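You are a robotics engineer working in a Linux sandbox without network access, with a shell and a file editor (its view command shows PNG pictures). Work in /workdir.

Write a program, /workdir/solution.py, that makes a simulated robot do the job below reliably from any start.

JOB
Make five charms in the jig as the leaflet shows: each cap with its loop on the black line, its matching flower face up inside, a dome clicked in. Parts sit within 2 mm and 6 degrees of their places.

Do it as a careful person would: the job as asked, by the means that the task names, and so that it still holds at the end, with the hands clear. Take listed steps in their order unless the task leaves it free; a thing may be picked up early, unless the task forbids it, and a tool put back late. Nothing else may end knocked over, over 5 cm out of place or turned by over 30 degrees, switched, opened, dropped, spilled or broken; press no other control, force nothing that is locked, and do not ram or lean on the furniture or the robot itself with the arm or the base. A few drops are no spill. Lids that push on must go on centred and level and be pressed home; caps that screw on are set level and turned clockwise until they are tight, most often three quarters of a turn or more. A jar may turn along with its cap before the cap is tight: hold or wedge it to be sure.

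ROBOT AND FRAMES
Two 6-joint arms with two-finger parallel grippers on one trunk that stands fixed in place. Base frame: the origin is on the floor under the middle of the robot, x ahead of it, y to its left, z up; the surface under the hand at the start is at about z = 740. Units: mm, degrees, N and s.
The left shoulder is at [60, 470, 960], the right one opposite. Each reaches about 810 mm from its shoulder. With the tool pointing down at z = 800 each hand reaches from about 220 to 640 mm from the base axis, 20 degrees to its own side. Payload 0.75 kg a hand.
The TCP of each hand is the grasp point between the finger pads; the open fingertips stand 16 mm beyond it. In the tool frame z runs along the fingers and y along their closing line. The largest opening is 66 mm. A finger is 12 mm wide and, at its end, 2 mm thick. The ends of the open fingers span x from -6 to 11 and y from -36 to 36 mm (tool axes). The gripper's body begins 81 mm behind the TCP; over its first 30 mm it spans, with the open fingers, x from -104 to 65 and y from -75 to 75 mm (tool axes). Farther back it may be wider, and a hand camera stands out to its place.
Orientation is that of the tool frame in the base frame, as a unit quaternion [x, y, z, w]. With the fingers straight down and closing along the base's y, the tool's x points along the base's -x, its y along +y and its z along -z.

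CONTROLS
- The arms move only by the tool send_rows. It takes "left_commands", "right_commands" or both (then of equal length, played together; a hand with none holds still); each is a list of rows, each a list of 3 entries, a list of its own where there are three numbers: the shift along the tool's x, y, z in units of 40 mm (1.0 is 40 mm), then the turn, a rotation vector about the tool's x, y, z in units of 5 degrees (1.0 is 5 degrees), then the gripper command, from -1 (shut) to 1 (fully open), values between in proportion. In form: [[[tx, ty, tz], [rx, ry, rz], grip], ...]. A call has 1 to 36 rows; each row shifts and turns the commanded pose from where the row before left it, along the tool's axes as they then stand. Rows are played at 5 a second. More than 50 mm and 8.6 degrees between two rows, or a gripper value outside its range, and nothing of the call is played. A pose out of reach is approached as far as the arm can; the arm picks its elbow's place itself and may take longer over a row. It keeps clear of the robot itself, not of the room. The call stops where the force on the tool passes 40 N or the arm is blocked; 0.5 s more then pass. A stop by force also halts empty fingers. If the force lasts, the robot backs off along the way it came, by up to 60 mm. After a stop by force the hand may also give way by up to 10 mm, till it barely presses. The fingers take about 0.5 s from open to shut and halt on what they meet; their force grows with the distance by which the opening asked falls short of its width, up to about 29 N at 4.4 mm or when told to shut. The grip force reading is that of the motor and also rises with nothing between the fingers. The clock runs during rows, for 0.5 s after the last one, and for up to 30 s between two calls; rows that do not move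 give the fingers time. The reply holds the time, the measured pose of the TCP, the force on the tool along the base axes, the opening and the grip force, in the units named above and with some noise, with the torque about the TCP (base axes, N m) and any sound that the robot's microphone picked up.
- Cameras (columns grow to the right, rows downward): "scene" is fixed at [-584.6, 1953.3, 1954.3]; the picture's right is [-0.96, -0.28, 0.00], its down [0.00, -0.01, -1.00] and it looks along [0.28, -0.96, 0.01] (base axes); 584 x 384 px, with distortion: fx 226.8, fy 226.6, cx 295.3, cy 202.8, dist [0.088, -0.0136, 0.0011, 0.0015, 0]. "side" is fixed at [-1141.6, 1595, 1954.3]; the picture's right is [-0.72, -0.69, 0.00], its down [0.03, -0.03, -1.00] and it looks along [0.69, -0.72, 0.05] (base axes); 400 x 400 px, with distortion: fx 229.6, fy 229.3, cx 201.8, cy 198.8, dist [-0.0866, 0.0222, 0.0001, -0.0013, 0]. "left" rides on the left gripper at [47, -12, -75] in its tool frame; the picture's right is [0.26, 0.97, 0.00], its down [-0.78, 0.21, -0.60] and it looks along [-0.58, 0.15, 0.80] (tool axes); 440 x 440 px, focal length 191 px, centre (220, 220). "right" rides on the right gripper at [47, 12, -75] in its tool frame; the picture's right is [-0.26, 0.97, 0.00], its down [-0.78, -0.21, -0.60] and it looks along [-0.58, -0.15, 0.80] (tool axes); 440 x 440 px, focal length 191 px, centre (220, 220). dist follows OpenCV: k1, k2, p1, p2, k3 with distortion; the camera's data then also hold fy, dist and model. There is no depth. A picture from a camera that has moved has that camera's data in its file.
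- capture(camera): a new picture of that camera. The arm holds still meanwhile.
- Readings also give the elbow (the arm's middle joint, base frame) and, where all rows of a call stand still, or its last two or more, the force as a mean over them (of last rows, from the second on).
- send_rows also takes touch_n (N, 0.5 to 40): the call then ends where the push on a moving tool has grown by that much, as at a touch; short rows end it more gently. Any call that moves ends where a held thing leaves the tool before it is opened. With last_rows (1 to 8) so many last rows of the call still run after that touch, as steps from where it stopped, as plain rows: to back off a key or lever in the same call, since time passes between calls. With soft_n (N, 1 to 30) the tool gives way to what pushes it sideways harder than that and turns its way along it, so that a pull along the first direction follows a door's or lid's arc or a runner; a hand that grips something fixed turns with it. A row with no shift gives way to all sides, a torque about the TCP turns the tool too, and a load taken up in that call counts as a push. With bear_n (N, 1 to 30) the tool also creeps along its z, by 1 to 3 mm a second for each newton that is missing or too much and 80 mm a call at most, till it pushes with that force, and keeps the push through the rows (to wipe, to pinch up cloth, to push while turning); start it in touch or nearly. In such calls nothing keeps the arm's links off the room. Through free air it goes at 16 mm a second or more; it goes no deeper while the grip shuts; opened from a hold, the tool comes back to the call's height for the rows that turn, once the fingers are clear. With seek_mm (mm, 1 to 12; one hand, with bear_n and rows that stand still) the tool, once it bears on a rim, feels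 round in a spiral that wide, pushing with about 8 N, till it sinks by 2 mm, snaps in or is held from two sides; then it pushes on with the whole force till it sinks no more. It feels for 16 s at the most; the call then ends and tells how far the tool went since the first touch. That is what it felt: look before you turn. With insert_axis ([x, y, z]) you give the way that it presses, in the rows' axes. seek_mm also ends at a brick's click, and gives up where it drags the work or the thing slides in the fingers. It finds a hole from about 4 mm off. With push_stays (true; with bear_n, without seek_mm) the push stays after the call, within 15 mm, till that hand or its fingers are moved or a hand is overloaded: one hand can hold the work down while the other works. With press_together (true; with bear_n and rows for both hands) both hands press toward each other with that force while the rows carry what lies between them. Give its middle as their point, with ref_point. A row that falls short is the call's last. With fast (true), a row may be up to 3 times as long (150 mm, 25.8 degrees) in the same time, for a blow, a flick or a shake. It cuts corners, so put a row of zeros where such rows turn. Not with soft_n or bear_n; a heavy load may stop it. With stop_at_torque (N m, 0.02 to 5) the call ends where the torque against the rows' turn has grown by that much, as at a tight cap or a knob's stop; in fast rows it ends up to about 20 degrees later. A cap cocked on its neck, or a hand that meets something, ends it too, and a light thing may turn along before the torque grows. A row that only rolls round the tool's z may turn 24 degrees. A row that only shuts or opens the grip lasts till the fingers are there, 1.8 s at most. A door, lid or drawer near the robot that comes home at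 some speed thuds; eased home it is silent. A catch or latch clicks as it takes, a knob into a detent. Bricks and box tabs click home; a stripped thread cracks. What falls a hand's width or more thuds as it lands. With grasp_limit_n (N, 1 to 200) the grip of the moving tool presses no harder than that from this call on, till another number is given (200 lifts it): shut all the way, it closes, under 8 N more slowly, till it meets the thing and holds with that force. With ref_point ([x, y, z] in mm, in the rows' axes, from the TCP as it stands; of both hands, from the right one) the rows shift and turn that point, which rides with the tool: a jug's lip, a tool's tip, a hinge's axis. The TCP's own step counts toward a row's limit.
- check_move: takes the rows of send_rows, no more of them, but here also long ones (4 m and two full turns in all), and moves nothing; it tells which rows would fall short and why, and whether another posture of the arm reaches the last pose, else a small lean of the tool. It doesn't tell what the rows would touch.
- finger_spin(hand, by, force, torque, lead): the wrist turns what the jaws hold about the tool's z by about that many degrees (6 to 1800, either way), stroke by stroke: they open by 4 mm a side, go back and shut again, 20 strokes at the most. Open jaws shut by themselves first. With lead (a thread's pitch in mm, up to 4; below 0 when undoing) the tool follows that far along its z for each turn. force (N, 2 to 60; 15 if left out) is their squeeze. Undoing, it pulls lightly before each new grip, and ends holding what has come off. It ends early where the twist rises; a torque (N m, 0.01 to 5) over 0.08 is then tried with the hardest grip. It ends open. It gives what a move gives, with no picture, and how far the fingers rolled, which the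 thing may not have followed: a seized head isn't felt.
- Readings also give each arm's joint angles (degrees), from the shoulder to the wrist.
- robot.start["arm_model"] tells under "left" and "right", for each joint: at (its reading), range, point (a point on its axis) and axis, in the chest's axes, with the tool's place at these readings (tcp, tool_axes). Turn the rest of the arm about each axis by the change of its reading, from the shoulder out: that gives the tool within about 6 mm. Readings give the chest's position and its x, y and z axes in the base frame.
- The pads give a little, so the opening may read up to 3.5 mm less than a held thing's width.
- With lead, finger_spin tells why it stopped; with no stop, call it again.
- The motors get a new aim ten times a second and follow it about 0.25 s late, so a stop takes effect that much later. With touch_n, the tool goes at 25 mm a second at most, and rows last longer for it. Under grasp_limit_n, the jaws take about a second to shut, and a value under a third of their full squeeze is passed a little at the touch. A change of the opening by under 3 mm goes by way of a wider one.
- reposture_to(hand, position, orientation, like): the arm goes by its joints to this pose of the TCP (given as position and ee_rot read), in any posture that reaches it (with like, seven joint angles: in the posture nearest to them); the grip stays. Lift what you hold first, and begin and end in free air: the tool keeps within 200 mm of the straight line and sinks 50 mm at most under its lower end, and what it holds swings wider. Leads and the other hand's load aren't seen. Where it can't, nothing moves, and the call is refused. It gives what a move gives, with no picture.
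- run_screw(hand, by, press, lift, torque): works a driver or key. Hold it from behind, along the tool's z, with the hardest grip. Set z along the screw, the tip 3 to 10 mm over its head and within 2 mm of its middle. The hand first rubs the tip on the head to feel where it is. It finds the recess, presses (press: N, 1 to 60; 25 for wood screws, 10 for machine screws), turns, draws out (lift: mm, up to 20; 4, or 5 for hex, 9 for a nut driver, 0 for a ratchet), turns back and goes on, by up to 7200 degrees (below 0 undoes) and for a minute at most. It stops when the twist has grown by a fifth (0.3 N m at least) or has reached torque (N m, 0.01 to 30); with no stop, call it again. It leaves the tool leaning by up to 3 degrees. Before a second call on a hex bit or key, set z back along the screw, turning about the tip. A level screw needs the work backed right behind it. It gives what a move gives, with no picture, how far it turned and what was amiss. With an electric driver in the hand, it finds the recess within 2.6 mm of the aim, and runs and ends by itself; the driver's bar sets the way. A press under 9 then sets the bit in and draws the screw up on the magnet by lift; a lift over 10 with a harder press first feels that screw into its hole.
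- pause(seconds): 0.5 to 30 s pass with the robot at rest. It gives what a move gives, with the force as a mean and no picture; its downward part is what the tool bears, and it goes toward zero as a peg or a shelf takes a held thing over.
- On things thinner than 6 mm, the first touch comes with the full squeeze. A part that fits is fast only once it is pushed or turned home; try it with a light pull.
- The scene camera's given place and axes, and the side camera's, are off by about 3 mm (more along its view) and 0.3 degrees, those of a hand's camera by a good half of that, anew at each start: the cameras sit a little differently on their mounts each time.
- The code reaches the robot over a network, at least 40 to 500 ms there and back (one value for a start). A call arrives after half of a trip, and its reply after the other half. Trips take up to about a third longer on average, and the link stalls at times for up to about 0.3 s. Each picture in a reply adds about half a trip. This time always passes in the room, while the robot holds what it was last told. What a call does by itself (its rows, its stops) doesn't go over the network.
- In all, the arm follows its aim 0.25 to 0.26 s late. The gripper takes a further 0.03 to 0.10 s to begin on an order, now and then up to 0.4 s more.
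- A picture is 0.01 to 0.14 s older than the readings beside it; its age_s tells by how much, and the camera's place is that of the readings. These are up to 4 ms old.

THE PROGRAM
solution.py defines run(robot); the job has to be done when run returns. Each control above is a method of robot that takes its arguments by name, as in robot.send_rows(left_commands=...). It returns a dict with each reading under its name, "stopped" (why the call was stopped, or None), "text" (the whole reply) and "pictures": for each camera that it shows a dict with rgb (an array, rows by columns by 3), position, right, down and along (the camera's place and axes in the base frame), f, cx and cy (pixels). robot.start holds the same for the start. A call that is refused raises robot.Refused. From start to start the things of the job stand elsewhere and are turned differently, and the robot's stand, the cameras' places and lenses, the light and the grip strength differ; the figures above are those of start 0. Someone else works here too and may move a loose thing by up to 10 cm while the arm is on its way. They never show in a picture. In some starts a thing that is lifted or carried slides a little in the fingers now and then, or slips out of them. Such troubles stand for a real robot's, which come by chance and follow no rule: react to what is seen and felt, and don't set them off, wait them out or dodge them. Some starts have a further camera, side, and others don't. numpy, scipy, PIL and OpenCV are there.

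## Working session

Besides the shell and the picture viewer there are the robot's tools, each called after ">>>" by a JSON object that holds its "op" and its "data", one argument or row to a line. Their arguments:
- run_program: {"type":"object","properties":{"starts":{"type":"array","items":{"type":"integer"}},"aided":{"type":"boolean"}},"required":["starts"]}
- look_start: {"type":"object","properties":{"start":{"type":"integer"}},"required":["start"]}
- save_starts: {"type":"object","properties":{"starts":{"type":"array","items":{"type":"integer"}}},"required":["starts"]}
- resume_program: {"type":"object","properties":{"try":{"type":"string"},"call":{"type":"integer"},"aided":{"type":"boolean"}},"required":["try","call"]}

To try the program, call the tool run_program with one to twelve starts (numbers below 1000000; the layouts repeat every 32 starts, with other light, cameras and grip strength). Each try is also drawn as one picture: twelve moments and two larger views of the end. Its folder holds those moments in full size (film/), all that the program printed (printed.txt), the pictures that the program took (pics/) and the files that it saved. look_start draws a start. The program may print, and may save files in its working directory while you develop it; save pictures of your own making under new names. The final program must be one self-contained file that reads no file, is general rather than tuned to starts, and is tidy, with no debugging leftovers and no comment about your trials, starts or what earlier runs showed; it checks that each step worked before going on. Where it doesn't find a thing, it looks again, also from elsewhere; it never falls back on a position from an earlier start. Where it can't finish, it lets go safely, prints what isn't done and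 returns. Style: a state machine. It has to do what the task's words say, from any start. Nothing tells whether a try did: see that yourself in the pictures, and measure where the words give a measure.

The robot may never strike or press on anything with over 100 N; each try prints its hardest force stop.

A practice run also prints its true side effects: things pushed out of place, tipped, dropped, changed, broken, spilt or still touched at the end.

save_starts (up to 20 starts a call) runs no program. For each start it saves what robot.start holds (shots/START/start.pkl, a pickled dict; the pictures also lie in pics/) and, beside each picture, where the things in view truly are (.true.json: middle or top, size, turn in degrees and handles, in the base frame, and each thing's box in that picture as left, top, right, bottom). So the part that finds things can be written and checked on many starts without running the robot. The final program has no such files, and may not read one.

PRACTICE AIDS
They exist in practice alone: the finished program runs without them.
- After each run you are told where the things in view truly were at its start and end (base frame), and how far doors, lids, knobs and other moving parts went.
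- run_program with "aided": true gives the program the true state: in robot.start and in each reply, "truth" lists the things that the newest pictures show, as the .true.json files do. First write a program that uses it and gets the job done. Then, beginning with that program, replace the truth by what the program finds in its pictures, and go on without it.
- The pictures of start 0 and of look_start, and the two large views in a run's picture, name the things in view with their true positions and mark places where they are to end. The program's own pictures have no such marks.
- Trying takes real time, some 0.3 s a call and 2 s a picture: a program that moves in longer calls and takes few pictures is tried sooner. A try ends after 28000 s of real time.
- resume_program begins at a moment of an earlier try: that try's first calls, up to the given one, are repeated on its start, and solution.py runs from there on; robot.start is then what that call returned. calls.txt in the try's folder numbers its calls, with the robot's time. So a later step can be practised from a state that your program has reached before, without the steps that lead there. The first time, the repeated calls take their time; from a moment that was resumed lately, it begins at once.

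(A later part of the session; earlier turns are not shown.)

```bash
cd /workdir && wc -l src/*.py && cat src/a_geom.py src/b_view.py
```

```text
  254 src/a_geom.py
  285 src/b_view.py
  295 src/c_parts.py
  179 src/d_arm.py
  116 src/d_plan.py
  649 src/e_task.py
 1778 total
"""Makes five bottle-cap charms in the jig, in the order of the leaflet.

The arms are soft and read their own pose only roughly, so every pick and placement is steered by the
hand cameras: models of the fingers, the jig and the parts are fitted to edges in the pictures.
Units: mm, degrees, N. A pose is a 4 x 4 matrix in the base frame.
"""
import itertools
from collections import Counter
from dataclasses import dataclass, replace
from enum import Enum, auto

import cv2
import numpy as np

SIDES = ("left", "right")
COLOURS = ("red", "yellow", "blue", "green", "purple")  # pockets 1 to 5


# ---------------------------------------------------------------------------- geometry

def unit(v):
    v = np.asarray(v, float)
    return v / np.maximum(np.linalg.norm(v, axis=-1, keepdims=True), 1e-12)


def norm(v):
    return float(np.linalg.norm(v))


def wrap(angle):
    return (angle + 180.0) % 360.0 - 180.0


def bearing(v):
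    return float(np.degrees(np.arctan2(v[1], v[0])))


def angle_between(a, b):
    return float(np.degrees(np.arccos(np.clip(unit(a) @ unit(b), -1, 1))))


def turn(vector):
    """The rotation matrix of a rotation vector."""
    return cv2.Rodrigues(np.radians(np.asarray(vector, float)))[0]


def turn_vector(rotation):
    return np.degrees(cv2.Rodrigues(np.ascontiguousarray(rotation[:3, :3]))[0].ravel())


def about(axis, angle):
    """The rotation about a base axis; for an array of angles, an array of them."""
    i, j, c, s = (axis + 1) % 3, (axis + 2) % 3, np.cos(np.radians(angle)), np.sin(np.radians(angle))
    result = np.zeros(np.shape(angle) + (3, 3))
    result[..., axis, axis], result[..., i, i], result[..., j, j], result[..., j, i], result[..., i, j] = 1, c, c, s, -s
    return result


def about_y(angle):
    return about(1, angle)


def about_z(angle):
    return about(2, angle)


def from_quaternion(q):
    q = unit(q)
    return turn(unit(q[:3]) * np.degrees(2 * np.arctan2(norm(q[:3]), q[3])))


def to_quaternion(rotation):
    vector = turn_vector(rotation)
    half = np.radians(norm(vector)) / 2
    return np.r_[unit(vector) * np.sin(half), np.cos(half)]


def pose(rotation=None, position=(0, 0, 0)):
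    result = np.eye(4)
    if rotation is not None:
        result[:3, :3] = rotation
    result[:3, 3] = position
    return result


def inverse(t):
    return pose(t[:3, :3].T, -t[:3, :3].T @ t[:3, 3])


def carry(t, points):
    """Points given in the frame t, in the frame that t is given in."""
    return np.asarray(points, float) @ t[:3, :3].T + t[:3, 3]


def shifted(t, by):
    return pose(t[:3, :3], t[:3, 3] + by)


def above(t, height):
    return shifted(t, (0, 0, height))


def varied(t, change):
    """t shifted by change[:3] and turned by change[3:], both in its own axes."""
    return t @ pose(turn(change[3:]), change[:3])


def difference(a, b):
    """The change that varies a into b."""
    d = inverse(a) @ b
    return np.r_[d[:3, 3], turn_vector(d)]


def tilt_of(t):
    return angle_between(t[:3, 2], (0, 0, 1))


def flat_distance(a, b):
    return float(np.hypot(a[0] - b[0], a[1] - b[1]))


def leaning(heading, lean):
    """Tool axes with the fingers down, tipped by lean toward heading; the closing line stays level."""
    return about_z(heading) @ about_y(180.0 - lean)


def heading_of(t):
    return wrap(bearing(t[:3, 1]) - 90.0)


# ---------------------------------------------------------------------------- the robot's build

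SHOULDER = {"left": np.array([60.0, 470.0, 960.0]), "right": np.array([60.0, -470.0, 960.0])}
MIRROR = {"left": -1.0, "right": 1.0}
UPPER_ARM, FOREARM, HAND_LENGTH = np.array([59.6, 0.0, 300.0]), 300.0, 199.75
WRIST_REACH, MOST_SWING = 594.0, 66.0  # a shoulder that swings in farther brings the arm to the trunk
TIP = np.array([3.9, 0.0, 15.6])  # middle between the fingertips' end edges, tool frame
TIP_HALF_WIDTH = 5.1
FULL_OPENING = 66.0
CAMERA_MOUNT = {
    "left": pose(about_z(165.18) @ about_y(36.61) @ about_z(-90.03), (47.35, -12.45, -75.7)),
    "right": pose(about_z(-165.13) @ about_y(36.64) @ about_z(-90.01), (47.3, 12.55, -76.0)),
}


def tool_at(side, q):
    """The tool's pose at the six joint angles q, by the nominal build."""
    m = MIRROR[side]
    upper = about_z(m * q[0]) @ about_y(q[1])
    fore = upper @ about_y(q[2])
    hand = fore @ about_z(m * q[3]) @ about_y(q[4]) @ about_z(m * q[5])
    return pose(hand, SHOULDER[side] + upper @ UPPER_ARM + fore[:, 2] * FOREARM + hand[:, 2] * HAND_LENGTH)


def wrist_of(side, t):
    """The wrist's place as seen from the shoulder."""
    return t[..., :3, 3] - t[..., :3, 2] * HAND_LENGTH - SHOULDER[side]


def within_reach(side, t, reach):
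    """t, shifted level as far as is needed to keep the wrist within reach and the arm off the trunk."""
    m, wrist = MIRROR[side], wrist_of(side, t)
    radius = min(np.hypot(*wrist[:2]), np.sqrt(reach ** 2 - wrist[2] ** 2))
    return shifted(t, about_z(m * min(m * bearing(wrist), MOST_SWING + 2)) @ (radius, 0, wrist[2]) - wrist)


def joints_at(side, t):
    """The inverse of tool_at, with the elbow up and the wrist bent down; t may be an array of poses."""
    m, upper, crook = MIRROR[side], norm(UPPER_ARM), np.arctan2(UPPER_ARM[0], UPPER_ARM[2])
    x, y, z = np.moveaxis(wrist_of(side, t), -1, 0)
    bend = np.arccos(np.clip((x * x + y * y + z * z - upper ** 2 - FOREARM ** 2) / (2 * upper * FOREARM), -1, 1))
    slope = np.arctan2(np.hypot(x, y), z) - np.arctan2(FOREARM * np.sin(bend), upper + FOREARM * np.cos(bend))
    swing = np.arctan2(y, x)
    w = about_y(-np.degrees(slope + bend)) @ about_z(-np.degrees(swing)) @ t[..., :3, :3]
    roll, spin = np.arctan2(w[..., 1, 2], w[..., 0, 2]), np.arctan2(w[..., 2, 1], -w[..., 2, 0])
    pitch = np.arccos(np.clip(w[..., 2, 2], -1, 1))
    return np.degrees(np.stack([m * swing, slope - crook, bend + crook, m * roll, pitch, m * spin], -1))


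def blend_readings(side, t, q):
    """The joint angles from the readings of the tool's pose and of the joints, which are rounded about alike."""
    exact = joints_at(side, t)
    slope = np.array([difference(t, tool_at(side, exact + 0.01 * e)) / 0.01 for e in np.eye(6)]).T
    return exact + np.linalg.solve(slope.T @ slope + np.eye(6), np.clip(wrap(q - exact), -1, 1))


class Calibration:
    """A Kalman filter on how the arms truly differ from their readings, fed with views of the jig.

    Each arm has six joint offsets, two sags, a shift of its base and a shift and turn of its hand;
    the last six states are the jig's pose.
    """
    SPREAD = np.r_[1.5, 1.5, 1.5, 4.0, 2.0, 3.0, 0.6, 0.6, [1.0] * 3, [0.6] * 3, [0.3] * 3]
    NOISE = np.r_[[0.5] * 3, [0.2] * 3]
    JIG_SPREAD = np.r_[[50.0] * 3, [15.0] * 3]
    JIG_DRIFT = np.r_[0.1, 0.1, 0.02, 0.02, 0.02, 0.05]

    def __init__(self):
        n = len(self.SPREAD)
        self.block = {"left": slice(0, n), "right": slice(n, 2 * n)}
        self.state = np.zeros(2 * n + 6)
        self.covariance = np.diag(np.r_[self.SPREAD, self.SPREAD, self.JIG_SPREAD] ** 2)
        self.jig = None

    @staticmethod
    def _slack(errors, q):
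        fore, upper = np.sin(np.radians([q[..., 1] + q[..., 2], q[..., 1] + 11.0]))
        return errors[:6] + np.stack([upper + fore - 1.6, fore - 0.9], -1) * errors[6:8] @ np.eye(6)[1:3]

    def tool(self, side, q, state=None):
        """Where the tool truly is when the joints read q."""
        e = (self.state if state is None else state)[self.block[side]]
        return varied(shifted(tool_at(side, q + self._slack(e, q)), e[8:11]), e[11:17])

    def joints(self, side, t):
        """What the joints read when the tool truly is at t."""
        e = self.state[self.block[side]]
        q = joints_at(side, pose(None, -e[8:11]) @ t @ inverse(varied(np.eye(4), e[11:17])))
        return q - self._slack(e, q - e[:6])

    def forget_jig(self, rough):
        """Starts the jig's pose afresh, because it was first found or has been moved."""
        self.jig = rough
        self.covariance[-6:] = 0
        self.covariance[:, -6:] = 0
        self.covariance[-6:, -6:] = np.diag(self.JIG_SPREAD ** 2)

    def _expectation(self, side, q, seen, state):
        def misfit(s):
            return difference(seen, inverse(self.tool(side, q, s)) @ varied(self.jig, s[-6:]))
        value, slope = misfit(state), np.zeros((6, len(state)))
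        for i in itertools.chain(range(len(state))[self.block[side]], range(len(state))[-6:]):
            slope[:, i] = (misfit(state + 0.01 * np.eye(len(state))[i]) - value) / 0.01
        return value, slope

    def learn(self, side, q, seen, covariance):
        """Takes in the jig's pose as seen in the tool frame."""
        lever = np.eye(6)
        lever[:3, 3:] = np.cross(np.eye(3), inverse(seen)[:3, 3]).T * -np.pi / 180
        noise = covariance + lever @ np.diag(self.NOISE ** 2) @ lever.T
        self.covariance[-6:, -6:] += np.diag(self.JIG_DRIFT ** 2)
        state = self.state
        for attempt in range(3):
            value, slope = self._expectation(side, q, seen, state)
            spread = slope @ self.covariance @ slope.T + noise
            if attempt == 0 and value @ np.linalg.solve(spread, value) > 60:
                self.forget_jig(self.tool(side, q) @ seen)
                continue
            gain = self.covariance @ slope.T @ np.linalg.inv(spread)
            state = self.state - gain @ (value + slope @ (self.state - state))
        self.covariance = self.covariance - gain @ spread @ gain.T
        self.jig = varied(self.jig, state[-6:])
        self.state = np.r_[state[:-6], np.zeros(6)]


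# ---------------------------------------------------------------------------- pictures and edge fitting

@dataclass
class Edges:
    """Points on a thing's edges. Going along direction, the colour rises by contrast toward the right."""
    points: np.ndarray
    directions: np.ndarray
    contrast: np.ndarray

    def __add__(self, other):
        return Edges(*(np.vstack([a, b]) for a, b in zip(vars(self).values(), vars(other).values())))

    def __getitem__(self, keep):
        return Edges(*(a[keep] for a in vars(self).values()))


NO_EDGES = Edges(*np.zeros((3, 0, 3)))
BRIGHTER, DARKER = np.ones(3), -np.ones(3)


def edges_through(points, directions, contrast):
    return Edges(points, unit(directions), np.tile(contrast / np.abs(contrast).sum(), (len(points), 1)))


def line(a, b, count, contrast):
    a, b = np.array(a, float), np.array(b, float)
    return edges_through(a + (np.arange(count)[:, None] + 0.5) / count * (b - a), np.tile(b - a, (count, 1)), contrast)


def ring(radius, z=0.0, count=36, start=0.0, end=360.0):
    angles = np.radians(start + (np.arange(count) + 0.5) / count * (end - start))
    return np.c_[radius * np.cos(angles), radius * np.sin(angles), np.full(count, z)]


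def arc(centre, radius, count, contrast, start=0.0, end=360.0):
    """An edge round centre; contrast is the outside's colour less the inside's."""
    spokes = ring(radius, 0.0, count, start, end)
    return edges_through(spokes + centre, np.cross((0, 0, 1), spokes), contrast)


def rectangle(x0, x1, y0, y1, spacing, contrast):
    corners = [(x0, y0, 0), (x1, y0, 0), (x1, y1, 0), (x0, y1, 0), (x0, y0, 0)]
    return sum((line(a, b, max(1, round(norm(np.subtract(a, b)) / spacing)), contrast)
                for a, b in zip(corners, corners[1:])), NO_EDGES)


def finger_edges(opening):
    """The outline of the two fingertips, in the tool frame."""
    result = NO_EDGES
    for s in (-1, 1):
        def at(x, y, z):
            return x, s * (opening / 2 + y), z
        for a, b, count in ((at(7.8, 0, 15.63), at(-0.1, 0, 15.63), 6),
                            (at(-2.3, 0.27, 12.63), at(-11.5, 2.7, -14.37), 14),
                            (at(11.9, 10.39, -2.37), at(9.5, 1.99, 12.63), 14)):
            result += line(*(a, b)[::s], count, BRIGHTER)
    return result


FINGER_BLOCKS = (  # corners of convex blocks that cover a finger; y counts outward from its inner face
    [(9.2, 0, 15.8), (9.2, 0.6, 15.8), (-1.5, 0, 15.8), (-28, 6.5, -62), (-28, 28, -62), (16.5, 3.5, -28), (16.5, 26, -28)],
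    [(16.5, 3.5, -28), (16.5, 26, -28), (23, 4, -35), (23, 28, -35), (25, 5, -48), (25, 30, -48),
     (19, 6, -70), (19, 36, -70), (-20, 6, -62), (-20, 30, -62)],
)


@dataclass
class Fit:
    pose: np.ndarray
    support: float  # share of the visible edge points that lie on an edge of the picture
    count: int  # how many do
    covariance: np.ndarray


class View:
    """One picture of a hand camera, with the pose that the hand had."""

    def __init__(self, picture, tool, mount, opening, gains):
        self.rgb = np.asarray(picture["rgb"], np.float32) * gains.astype(np.float32)
        self.shade = np.log(self.rgb.mean(-1) + 10)
        self.focal = picture["f"]
        self.centre = np.array([picture["cx"], picture["cy"]]) - 0.5
        self.tool, self.mount = tool, mount
        self.free = np.zeros(self.rgb.shape[:2], np.uint8)
        self.free[3:-12, 3:-3] = 1
        for block, s in itertools.product(FINGER_BLOCKS, (-1, 1)):
            self.hide(carry(tool, (np.array(block, float) + (0, opening / 2, 0)) * (1, s, 1)))

    @property
    def camera(self):
        return self.tool @ self.mount

    def eye(self, t):
        """The camera's place in the frame t."""
        return carry(inverse(t), self.camera[:3, 3])

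    def project(self, points):
        p = carry(inverse(self.camera), points)
        return self.centre + self.focal * p[..., :2] / np.maximum(p[..., 2:], 1.0)

    def on_level(self, pixels, z):
        """Where the rays through these pixels meet the level z."""
        pixels, camera = np.asarray(pixels, float), self.camera
        rays = np.concatenate([(pixels - self.centre) / self.focal, np.ones_like(pixels[..., :1])], -1) @ camera[:3, :3].T
        return camera[:3, 3] + rays * (z - camera[2, 3]) / np.minimum(rays[..., 2:], -1e-3)

    def hide(self, points):
        """Marks what lies behind the hull of these points as not to be seen."""
        hull = cv2.convexHull(np.clip(self.project(points), -3000, 3000).round().astype(np.int32))
        cv2.fillConvexPoly(self.free, hull, 0)
        cv2.polylines(self.free, [hull], True, 0, 3)

    @staticmethod
    def _sample(image, pixels, how):
        flat = pixels.reshape(-1, 2).astype(np.float32)
        grid = np.resize(flat, (len(flat) // 1024 + 1, 1024, 2))
        values = cv2.remap(image, grid, None, how, borderMode=cv2.BORDER_REPLICATE)
        return values.reshape(-1, *image.shape[2:])[:len(flat)].reshape(*pixels.shape[:-1], *image.shape[2:])

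    def colours(self, pixels):
        return self._sample(self.rgb, pixels, cv2.INTER_LINEAR)

    def shades(self, pixels):
        return self._sample(self.shade, pixels, cv2.INTER_LINEAR)

    def colours_at(self, points):
        return self.colours(self.project(points))

    def sees(self, pixels):
        return self._sample(self.free, pixels, cv2.INTER_NEAREST) > 0

    def lay(self, edges, t):
        """The pixels of a thing's edge points, and the edges' normals there."""
        pixels = self.project(carry(t, edges.points))
        along = unit(self.project(carry(t, edges.points + 0.1 * edges.directions)) - pixels)
        return pixels, along[:, ::-1] * (-1, 1)

    def best_shift(self, edges, pixels, normals, reach):
        """The shift in the picture at which the edges as a whole meet most contrast."""
        steps = np.arange(-reach, reach + 0.1, 1.0 if reach <= 12 else 2.0)
        shifts = np.array(list(itertools.product(steps, steps)))
        at = pixels + shifts[:, None]
        outer, inner = self.colours(at + 1.5 * normals), self.colours(at - 1.5 * normals)
        rise = ((outer - inner) * edges.contrast).sum(-1) / ((outer + inner).mean(-1) / 2 + 10)
        return shifts[np.argmax((np.clip(rise, -0.25, 0.25) * self.sees(at)).sum(1))]

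    def find_edges(self, edges, pixels, normals, reach, least):
        """How far along each normal the picture's edge lies, and whether there is one."""
        steps = np.arange(-reach - 1.5, reach + 1.51, 0.5)
        at = pixels[:, None] + steps[:, None] * normals[:, None]
        profile = sum(self.colours(at + k * (normals[:, ::-1] * (1, -1))[:, None]) for k in (-0.8, 0, 0.8)) / 3
        level = np.einsum("nmc,nc->nm", profile, edges.contrast)
        rise, steps = (level[:, 4:] - level[:, :-4]) / (profile.mean((1, 2))[:, None] + 10), steps[2:-2]
        peak = np.zeros_like(rise)
        peak[:, 1:-1] = (rise[:, 1:-1] >= rise[:, :-2]) & (rise[:, 1:-1] >= rise[:, 2:])
        merit = peak * rise * np.exp(-0.25 * (steps / reach) ** 2)
        rows, best = np.arange(len(rise)), np.clip(np.argmax(merit, 1), 1, len(steps) - 2)
        before, top, after = (rise[rows, best + k] for k in (-1, 0, 1))
        offset = steps[best] + np.clip(0.25 * (before - after) / np.minimum(before - 2 * top + after, -1e-9), -0.5, 0.5)
        return offset, (merit[rows, best] > 0) & (top > least)

    def fit(self, model, t, spread, shift=8, reaches=(4, 2.5, 1.5), least=0.04):
        """Fits a thing's pose to the picture, starting from t, which is known to within spread.

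        model gives the edges that face the camera, from the camera's place in the thing's frame.
        """
        start, prior = t, np.diag(1 / np.square(spread))
        for reach in ([0] if shift else []) + list(reaches):
            edges = model(self.eye(t))
            pixels, normals = self.lay(edges, t)
            visible = self.sees(pixels + 1.5 * normals) & self.sees(pixels - 1.5 * normals)
            if visible.sum() < 8:
                return Fit(start, 0.0, 0, np.linalg.inv(prior))
            edges, pixels, normals = edges[visible], pixels[visible], normals[visible]
            if reach:
                offset, found = self.find_edges(edges, pixels, normals, reach, least)
            else:
                offset, found = normals @ self.best_shift(edges, pixels, normals, shift), np.ones(len(pixels), bool)
            target, scale = pixels + offset[:, None] * normals, max(0.4, reach / 3) if reach else 50.0
            for _ in range(3):
                local = inverse(self.camera) @ t
                p = carry(local, edges.points)
                misfit = ((self.centre + self.focal * p[:, :2] / p[:, 2:] - target) * normals).sum(1)
                slope = self.focal / p[:, 2:] * np.c_[normals, -(normals * p[:, :2]).sum(1) / p[:, 2]] @ local[:3, :3]
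                slope = np.c_[slope, np.radians(np.cross(edges.points, slope))]
                weighted = slope.T * (found / (1 + (misfit / scale) ** 2))
                information = weighted @ slope + prior
                t = varied(t, -np.linalg.solve(information, weighted @ misfit + prior @ difference(start, t)))
        good = found & (np.abs(misfit) < 0.9)
        return Fit(t, float(good.mean()), int(good.sum()), np.linalg.inv(information))


def fit_mount(view, opening):
    """The camera's true place on the hand, from where the fingertips show; None if they don't show well."""
    view.free[:] = 1
    edges = finger_edges(opening)
    fit = view.fit(lambda eye: edges, view.tool, [3.0] * 3 + [0.01] * 3, shift=9, reaches=(5, 3, 2, 1.5), least=0.12)
    return inverse(fit.pose) @ view.camera if fit.support > 0.85 else None


# ---------------------------------------------------------------------------- the jig

JIG_HALF = np.array([140.0, 36.0])  # its frame: middle of the top face, x toward pocket 5, y toward the lines
PITCH, POCKET_Y, POCKET_RADIUS, POCKET_DEPTH, LABEL_Y = 52.0, 2.0, 16.7, 4.2, -26.4
LABEL_RGB = np.array([[200, 45, 55], [240, 195, 45], [50, 95, 190], [50, 160, 80], [135, 65, 180]], float)
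WHITE_RGB, WOOD_RGB = np.array([235.0, 232.0, 222.0]), np.array([215.0, 160.0, 110.0])
HUES = np.array([355.0, 45.0, 218.0, 135.0, 277.0])
JIG_TOP = 769.0  # about


def pocket_x(pocket):
    return (pocket - 2) * PITCH


def jig_edges(filled=()):
    result = rectangle(-140, 140, -36, 36, 9, np.array([-1, 0, 0.8])) + rectangle(-135, 135, -33.95, -18.8, 4.5, WOOD_RGB - WHITE_RGB)
    for pocket in range(5):
        x, rise = pocket_x(pocket), WHITE_RGB - LABEL_RGB[pocket]
        result += arc((x + 11.75, LABEL_Y, 0), 6.73, 6, rise, -70, 70) + arc((x - 11.75, LABEL_Y, 0), 6.73, 6, rise, 110, 250)
        mark = rectangle(x - 1.02, x + 1.02, 19.7, 34.75, 2.5, BRIGHTER)
        result += mark[mark.points[:, 1] > 28] if pocket in filled else mark + arc((x, POCKET_Y, 0), POCKET_RADIUS, 20, BRIGHTER)
    return result


def colour_masks(rgb, least_saturation):
    """For each of the five colours, the pixels that have it."""
    hue, saturation, value = np.moveaxis(cv2.cvtColor(np.ascontiguousarray(rgb, np.float32), cv2.COLOR_RGB2HSV), -1, 0)
    widths, floors = (17, 9, 24, 38, 30), least_saturation + np.array([0.17, 0.27, 0.05, 0.0, 0.0])
    return [(np.abs(wrap(hue - h)) < w) & (saturation > s) & (value > 28) for h, w, s in zip(HUES, widths, floors)]


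def guess_jig(view):
    """Rough poses of the jig, the likeliest first, from its row of coloured labels."""
    spots = []
    for pocket, mask in enumerate(colour_masks(cv2.GaussianBlur(view.rgb, (0, 0), 0.8), 0.28)):
        for contour in cv2.findContours(mask.astype(np.uint8) & view.free, cv2.RETR_EXTERNAL, cv2.CHAIN_APPROX_NONE)[0]:
            outline = view.on_level(contour[:, 0], JIG_TOP)[:, :2].astype(np.float32)
            moments = cv2.moments(cv2.convexHull(outline))
            if len(contour) > 10 and 110 < moments["m00"] < 900:
                spots.append((pocket, np.array([moments["m10"], moments["m01"]]) / moments["m00"]))
    guesses = {}
    for (i, a), (j, b) in itertools.combinations(spots, 2):
        if i == j or not 0.8 < norm(b - a) / abs(j - i) / PITCH < 1.25:
            continue
        step = (b - a) / (j - i)
        members = tuple(n for n, (k, c) in enumerate(spots) if norm(a + (k - i) * step - c) < 7)
        pockets, places = np.array([spots[n][0] for n in members]), np.array([spots[n][1] for n in members])
        step, middle = np.polyfit(pockets - 2, places, 1)
        eye = view.camera[:3, 3]
        label = eye + (np.r_[middle, JIG_TOP] - eye) * PITCH / norm(step)
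        guesses[members] = pose(about_z(bearing(step)), label) @ pose(None, (0, -LABEL_Y, 0))
    return [guesses[members] for members in sorted(guesses, key=len, reverse=True)[:3]]


def fit_jig(view, expected, filled):
    """The jig's pose in this view, looked for first where it is expected and then anywhere; or None."""
    edges = jig_edges(filled)

    def settled(t, spread, shift, reaches):
        fit = view.fit(lambda eye: edges, t, spread, shift, reaches)
        return fit if fit.support > 0.68 and fit.count > 45 else None

    loose = np.r_[[20.0] * 3, [6.0] * 3]
    fit = None if expected is None else settled(expected, loose, 8, (5, 3, 2, 1.5, 1.5))
    if fit and fit.support > 0.8:
        return fit
    for guess in guess_jig(view):
        tries = [settled(guess @ pose(turn((roll, 0, 0))), loose, 8, (8, 6, 4, 3, 2, 1.5, 1.5)) for roll in (0, -8, 8)]
        tries = [t for t in tries + [fit] if t]
        if tries:
            return max(tries, key=lambda t: t.count)
    return fit


def colour_gains(view, jig):
    """Gains on red, green and blue that make the jig's label strip white; None if too little of it shows."""
    pixels = view.project(carry(jig, [(x + dx, LABEL_Y + dy, 0) for x in (-78, -26, 26, 78)
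                                      for dx in (-2, 0, 2) for dy in (-3, 0, 3)]))
    colours = view.colours(pixels)[view.sees(pixels)]
    if len(colours) < 9:
        return None
    gains = np.median(WHITE_RGB / colours, 0)
    return gains / gains.mean()
```

```bash
cd /workdir && cat src/c_parts.py
```

```text
# ---------------------------------------------------------------------------- the parts

# A part's frame lies in the middle of its underside; a cap's loop points along y.
RIM, FLOOR, FLOOR_RADIUS, TEETH, TEETH_RADIUS, TEETH_DEPTH = 6.0, 1.6, 12.72, 21, 14.89, 0.97
LOOP, LOOP_RADIUS = np.array([0.0, 18.8, 5.6]), 3.4
FLOWER_RADIUS, FLOWER_TOP = 12.53, 1.7
DOME_RADIUS, DOME_WALL, DOME_TOP, POST_RADIUS = 12.7, 4.8, 8.0, 8.77
POST_HEIGHT = 8.0
LEVEL = np.r_[5.0, 5.0, 8.0, 1.0, 1.0, 0.01]  # spreads for fits of a round edge: a part that lies flat,
TIPPED = np.r_[5.0, 5.0, 5.0, 10.0, 10.0, 0.01]  # one that may be tipped,
HELD = np.r_[1.0, 1.0, 1.0, 2.0, 2.0, 0.01]  # one that sits in the fingers as it was taken,
ASKEW = np.r_[5.0, 5.0, 2.0, 8.0, 8.0, 0.01]  # one that lies in or on a cap,
SEATED = np.r_[2.0, 2.0, 0.3, 0.5, 0.5, 0.01]  # and one that rests in the jig


@dataclass(frozen=True)
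class Kind:
    name: str
    width: float  # across the fingers
    waist: float  # height at which it is held
    toe: float  # height to which the fingers' lowest corner reaches
    seat: float  # height of its place over the pocket's floor
    clearance: float  # height of the fingers over that floor when they let it go
    squeeze: float  # N


CAP = Kind("cap", 31.2, 5.8, 2.8, 0.0, POCKET_DEPTH + 1.5, 12.0)
FLOWER = Kind("flower", 25.4, 0.85, -1.4, FLOOR, RIM + 2.0, 6.0)
DOME = Kind("dome", 25.4, 3.4, 0.8, FLOOR + FLOWER_TOP, RIM + 3.2, 12.0)


@dataclass(eq=False)
class Part:
    kind: Kind
    colour: int  # None for a dome
    pose: np.ndarray
    merit: float = 0.0  # how clearly it was seen
    footing: float = -POST_HEIGHT  # height of the surface round it, in its own frame
    lining: float = FLOOR  # height of the pale floor or flower in a cap
    turn_known: bool = False  # whether a cap's loop has been seen

    @property
    def place(self):
        return self.pose[:3, 3]


def toward_eye(points, eye):
    """How squarely the outside of a part at these points faces the camera, from -1 to 1."""
    return unit(points * (1, 1, 0)) @ unit(eye)


def over_rim(points, eye):
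    """Whether these points inside a cap show over its rim."""
    crossing = points + (eye - points) * (RIM - points[:, 2:]) / (eye[2] - points[:, 2:])
    return np.hypot(crossing[:, 0], crossing[:, 1]) < TEETH_RADIUS - 1.2


def floor_model(colour, height=FLOOR):
    edges = arc((0, 0, height), FLOOR_RADIUS, 48, LABEL_RGB[colour] - WHITE_RGB)
    return lambda eye: edges[over_rim(edges.points, eye)]


def teeth_edges(view, t):
    """The cap's toothed outline, where it stands against the background."""
    def outline(teeth):
        angles, radii = 2 * np.pi * teeth / TEETH, TEETH_RADIUS + TEETH_DEPTH * (4 * np.abs(teeth % 1 - 0.5) - 1)
        return np.c_[radii * np.cos(angles), radii * np.sin(angles), np.full(len(teeth), RIM)]
    teeth = (np.arange(TEETH)[:, None] + (0.16, 0.34, 0.66, 0.84)).ravel()
    points, eye = outline(teeth), view.eye(t)
    away = bearing(-eye)
    wall = np.median(view.colours_at(carry(t, ring(13.8, RIM - 1.3, 12, away - 60, away + 60))), 0)
    contrast = view.colours_at(carry(t, points * (1.2, 1.2, 1))) - wall
    edges = Edges(points, unit(outline(teeth + 0.01) - points), contrast / (np.abs(contrast).sum(1, keepdims=True) + 1))
    return edges[toward_eye(points, eye) < 0.2]


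def teeth_turn(view, t):
    """The small turn about its axis that brings the model's teeth onto those in the picture."""
    edges = teeth_edges(view, t)
    points = ring(TEETH_RADIUS, RIM, 8 * TEETH)
    pixels = view.project(carry(t, points))
    use = view.sees(pixels) & (toward_eye(points, view.eye(t)) < 0.2)
    wall = -view.colours(pixels) @ np.median(edges.contrast, 0)
    wall -= np.convolve(np.r_[wall[-4:], wall, wall[:3]], np.ones(8) / 8, "valid")
    return np.degrees(np.angle((use * wall * np.exp(1j * TEETH * np.arctan2(points[:, 1], points[:, 0]))).sum())) / TEETH


def loop_colours(view, t, turns, spokes, offsets):
    """The log colours at these offsets from the loop's wire, for the cap at t turned by each of these angles,
    and for which turns that place shows."""
    axes = np.array([about_z(angle).T for angle in turns])
    pixels = np.array([view.project(carry(t, (LOOP + spokes * (LOOP_RADIUS + d)) @ axes)) for d in offsets])
    return np.log(view.colours(pixels) + 12), view.sees(pixels).mean((0, 2)) > 0.7


def fit_cap(view, cap, spread, shift):
    """A cap's pose. Its turn is fitted only up to whole teeth, and a known one is kept where they show badly."""
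    floor = floor_model(cap.colour, cap.lining)
    rough = view.fit(floor, cap.pose, spread, shift, (4, 3, 2))
    if rough.support < 0.6:
        return rough
    t = rough.pose @ pose(about_z(teeth_turn(view, rough.pose)))
    teeth = teeth_edges(view, t)
    fine = view.fit(lambda eye: floor(eye) + teeth, t, np.r_[spread[:5], 5.0], 0, (1.5, 1.5, 1.5))
    return rough if cap.turn_known and fine.support < 0.85 else fine


def find_loop(view, t, teeth=TEETH // 2):
    """t turned by at most so many whole teeth so that its loop is where the picture has it; None if that isn't clear."""
    turns = np.arange(-teeth, teeth + 1) * 360 / TEETH
    (inner, wire, outer), seen = loop_colours(view, t, turns, ring(1, 0, 16, -30, 210), (-1.8, 0, 1.8))
    ridge = np.maximum(wire - np.maximum(inner, outer), 0.5 * (np.minimum(inner, outer) - wire)).max(-1)
    strengths = seen * np.sort(np.clip(ridge, 0, 0.25), 1)[:, :12].mean(1)
    second, best = np.sort(strengths)[-2:]
    return t @ pose(about_z(turns[np.argmax(strengths)])) if best > max(0.03, 1.6 * second) else None


def seated_cap(view, cap):
    """The pose of a cap in a pocket. Its teeth show badly there, so its turn is read from the grey loop on the wood."""
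    fit = view.fit(floor_model(cap.colour, cap.lining), cap.pose, SEATED, 4, (3, 2, 1.5))
    if fit.support < 0.7:
        return None
    turns, flanks = np.arange(-180, 180, 0.5), np.vstack([ring(1, 0, 8, -35, 55), ring(1, 0, 8, 125, 215)])
    colours, seen = loop_colours(view, fit.pose, turns, flanks, (0, 1, 2, 3))
    colours -= np.median(colours[3], axis=1, keepdims=True)
    grey, dark = np.tanh(colours @ (-1, 0, 1) / 0.15).mean(-1), np.tanh(np.maximum(-colours.mean(-1), 0) / 0.3).mean(-1)
    merit = seen * (grey[0] + 0.5 * grey[1] - grey[2] - dark[2]) * np.where(np.abs(turns) < 28, 1.0, 0.35)
    near = np.abs(turns - turns[np.argmax(merit)]) < 10
    weights = np.maximum(merit[near] - 0.85 * merit.max() - 0.15 * np.median(merit[near]), 0) + 1e-9
    return fit.pose @ pose(about_z(np.average(turns[near], weights=weights)))


def flower_model(eye):
    return arc((0, 0, FLOWER_TOP), FLOWER_RADIUS, 48, DARKER)


def post_model(eye):
    edges = arc((0, 0, 0), POST_RADIUS, 48, np.array([0.5, 1, 1]))
    return edges[toward_eye(edges.points, eye * (1, 1, 0)) < 0.15]


def dome_merit(view, t, shifts, count=36):
    """How well the outline of a clear dome shows at t, shifted by each of these in its own axes.

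    The outline may be brighter or darker than what is behind it, so only its roughness counts,
    against that of the background just outside.
    """
    spokes, eyes = ring(DOME_RADIUS, 0, count), view.eye(t) - shifts
    far = unit(eyes) @ spokes.T < DOME_RADIUS ** 2 / np.linalg.norm(eyes, axis=1, keepdims=True)
    points = shifts[:, None] + spokes + far[..., None] * (0, 0, DOME_WALL)
    pixels = view.project(carry(t, points))
    along = unit(view.project(carry(t, points + 0.01 * np.cross((0, 0, 1), spokes))) - pixels)
    outward = along[..., ::-1] * (-1, 1)
    deep, inner, a, b, c = (sum(view.shades(pixels + d * outward + k * along) for k in (-1.2, 0, 1.2)) / 3
                            for d in (-1.6, -0.3, 1.2, 2.7, 4.2))
    slope = (c - a) / 3
    rough = np.maximum(np.abs(inner - a + 1.5 * slope), np.abs(deep - a + 2.8 * slope))
    calm = 1.5 * np.abs(a - 2 * b + c)
    seen = view.sees(pixels + 2 * outward) & view.sees(pixels - outward)
    return (seen * (rough - calm) / (rough + calm + 0.03)).sum(1) / np.maximum(seen.sum(1), count / 2)


def fit_dome(view, t, spread):
    """A dome's pose from its outline alone; only its place is fitted."""
    ray = view.eye(t) / view.eye(t)[2]
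    across = np.arange(-1, 1.01, 0.08) * 2.5 * min(spread[0], 2.4)
    shifts = np.array([(x, y, 0) + z * ray for z in np.linspace(-2, 2, 9) * min(spread[2], 4) for x in across for y in across])
    merit = dome_merit(view, t, shifts)
    weight = 40 * merit - 0.5 * np.square(shifts / spread[:3]).sum(1)
    best = int(np.argmax(weight))
    weight = np.exp(weight - weight[best])
    return Fit(t @ pose(None, weight @ shifts / weight.sum()), float(merit[best]), 0, None)


def refit(view, part, spread, shift=6):
    """The part's pose in this view, starting from where it is thought to be; None if it doesn't show there."""
    if part.kind is CAP:
        fit, least = fit_cap(view, part, spread, shift), 0.72
    elif part.kind is FLOWER:
        fit, least = view.fit(flower_model, part.pose, spread, shift, (3, 2, 1.5, 1.5)), 0.65
    elif part.footing < 0:
        fit, least = view.fit(post_model, part.pose, spread, shift, (3, 2, 1.5, 1.5)), 0.85
    else:
        fit, least = fit_dome(view, part.pose, spread), 0.36
    return fit.pose if fit.support > least else None


# ---------------------------------------------------------------------------- spotting parts

CHROMA_AXES = np.array([1.0, -0.5 + 0.866j, -0.5 - 0.866j], np.complex64)
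TINTS, BROWN = (2.0, 50.0, -148.0, 133.0, -74.0), 22.0  # directions of chroma


def chroma(rgb):
    """Hue and saturation as a complex number, whatever the strength of the light."""
    return np.log(rgb + 10) @ CHROMA_AXES


def tint(chromas, direction):
    """How strongly colours lean toward this direction and no other."""
    turned = chromas * np.complex64(np.exp(-1j * np.radians(direction)))
    return np.maximum(turned.real - np.abs(turned.imag), 0)


def colours_round(view, t, radius, z):
    return view.colours_at(carry(t, ring(radius, z, 16)))


class Chart:
    """A view's chroma redrawn from straight above, for things at one level."""
    MARGIN = 18  # cells
    CELL = 1.5

    def __init__(self, view, level):
        eye = view.camera[:3, 3]
        half = 1.5 * (eye[2] - level) + self.MARGIN * self.CELL
        ticks = np.arange(-half, half, self.CELL)
        self.points = np.stack(np.broadcast_arrays(eye[0] + ticks, eye[1] + ticks[:, None], level), -1)
        pixels = view.project(self.points)
        self.chroma = chroma(view.colours(pixels))
        self.free = view.sees(pixels) & (unit(eye - self.points)[..., 2] > 0.55)

    def _around(self, image, radius, count=12):
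        size = len(image) - 2 * self.MARGIN
        corners = self.MARGIN + (ring(radius, 0, count)[:, :2] / self.CELL).round().astype(int)
        return np.array([image[j:j + size, i:i + size] for i, j in corners])

    def around(self, radius):
        """For each cell, the chroma on a circle round it."""
        return self._around(self.chroma, radius)

    def peaks(self, merits, least):
        """The places round which the merit is high in most directions, as (merit, point)."""
        merit = np.sort(merits * self._around(self.free, 14), 0)[2:7].mean(0).astype(np.float32)
        top = (merit > least) & (merit == cv2.dilate(merit, np.ones((17, 17))))
        return zip(merit[top], self._around(self.points, 0, 1)[0][top])


def shows_flower(view, t, colour):
    """Whether a flower of this colour lies face up at t."""
    petals, margin = (chroma(colours_round(view, t, radius, FLOWER_TOP)) for radius in (5.5, 11.2))
    return np.median(tint(petals - margin[np.argsort(np.abs(margin))[:8]].mean(), TINTS[colour])) > 0.15


def looks_right(view, part):
    """Whether the colours in and round a fitted part are those of its kind."""
    if part.kind is FLOWER:
        return shows_flower(view, part.pose, part.colour)
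    if part.kind is CAP:
        floor, wall = (colours_round(view, part.pose, *at) for at in ((11.5, part.lining), (14.2, RIM - 1)))
        coloured = np.median(tint(chroma(wall) - chroma(floor), TINTS[part.colour])) > 0.12
        return coloured and np.median(np.abs(chroma(floor))) < 0.36 and np.median(floor) > 1.35 * np.median(wall)
    post, beside = (colours_round(view, part.pose, radius, 0) for radius in (5.0, 17.0))
    brown = np.sort(tint(chroma(post), BROWN))[2] > np.sort(tint(chroma(beside), BROWN))[-4] + 0.06
    return brown and np.sort(np.abs(chroma(post)))[-3] < 0.55 and np.median(post) < 1.1 * np.median(beside)


def spot_parts(view, level):
    """The caps, the flowers and the domes on posts that this view shows at about that level."""
    chart, found = Chart(view, level), []

    def consider(kind, colour, height, peaks):
        for merit, point in peaks:
            part = Part(kind, colour, pose(None, point - (0, 0, height)), float(merit))
            part.pose = refit(view, part, LEVEL, 4)
            if part.pose is not None and looks_right(view, part):
                if kind is CAP and (turned := find_loop(view, part.pose)) is not None:
                    part.pose = turned
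                found.append(part)

    middle, beside = chart.around(5.5), chart.around(16)
    walls, outside = [chart.around(r) - middle for r in (12, 14, 16.5)], chart.around(22) - middle
    for colour, direction in enumerate(TINTS):
        wall = np.max([tint(wall, direction) for wall in walls], 0) - 0.4 * tint(outside, direction)
        consider(CAP, colour, 4.0, chart.peaks(wall * (np.abs(middle) < 0.4), 0.12))
        consider(FLOWER, colour, FLOWER_TOP, chart.peaks(tint(middle, direction) - tint(beside, direction), 0.25))
    consider(DOME, None, 0.0, chart.peaks(tint(chart.around(4), BROWN) - tint(beside, BROWN), 0.1))
    return found


def spot_loose_domes(view, point, levels):
    """Domes that lie on a surface within 70 mm of point, the clearest first."""
    ticks = np.arange(-70, 70.1, 1.0)
    shifts = np.stack(np.broadcast_arrays(ticks, ticks[:, None], 0.0), -1)
    found = []
    for level in levels:
        t = pose(None, (point[0], point[1], level))
        merit = dome_merit(view, t, shifts.reshape(-1, 3), 24).reshape(len(ticks), -1).astype(np.float32)
        merit *= merit == cv2.dilate(merit, np.ones((15, 15)))
        for best in np.argsort(-merit, axis=None)[:3]:
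            fit = fit_dome(view, shifted(t, shifts.reshape(-1, 3)[best]), np.r_[1.0, 1.0, 2.0])
            if fit.support > 0.42:
                found.append(Part(DOME, None, fit.pose, fit.support, 0.0))
    return sorted(found, key=lambda part: -part.merit)
```

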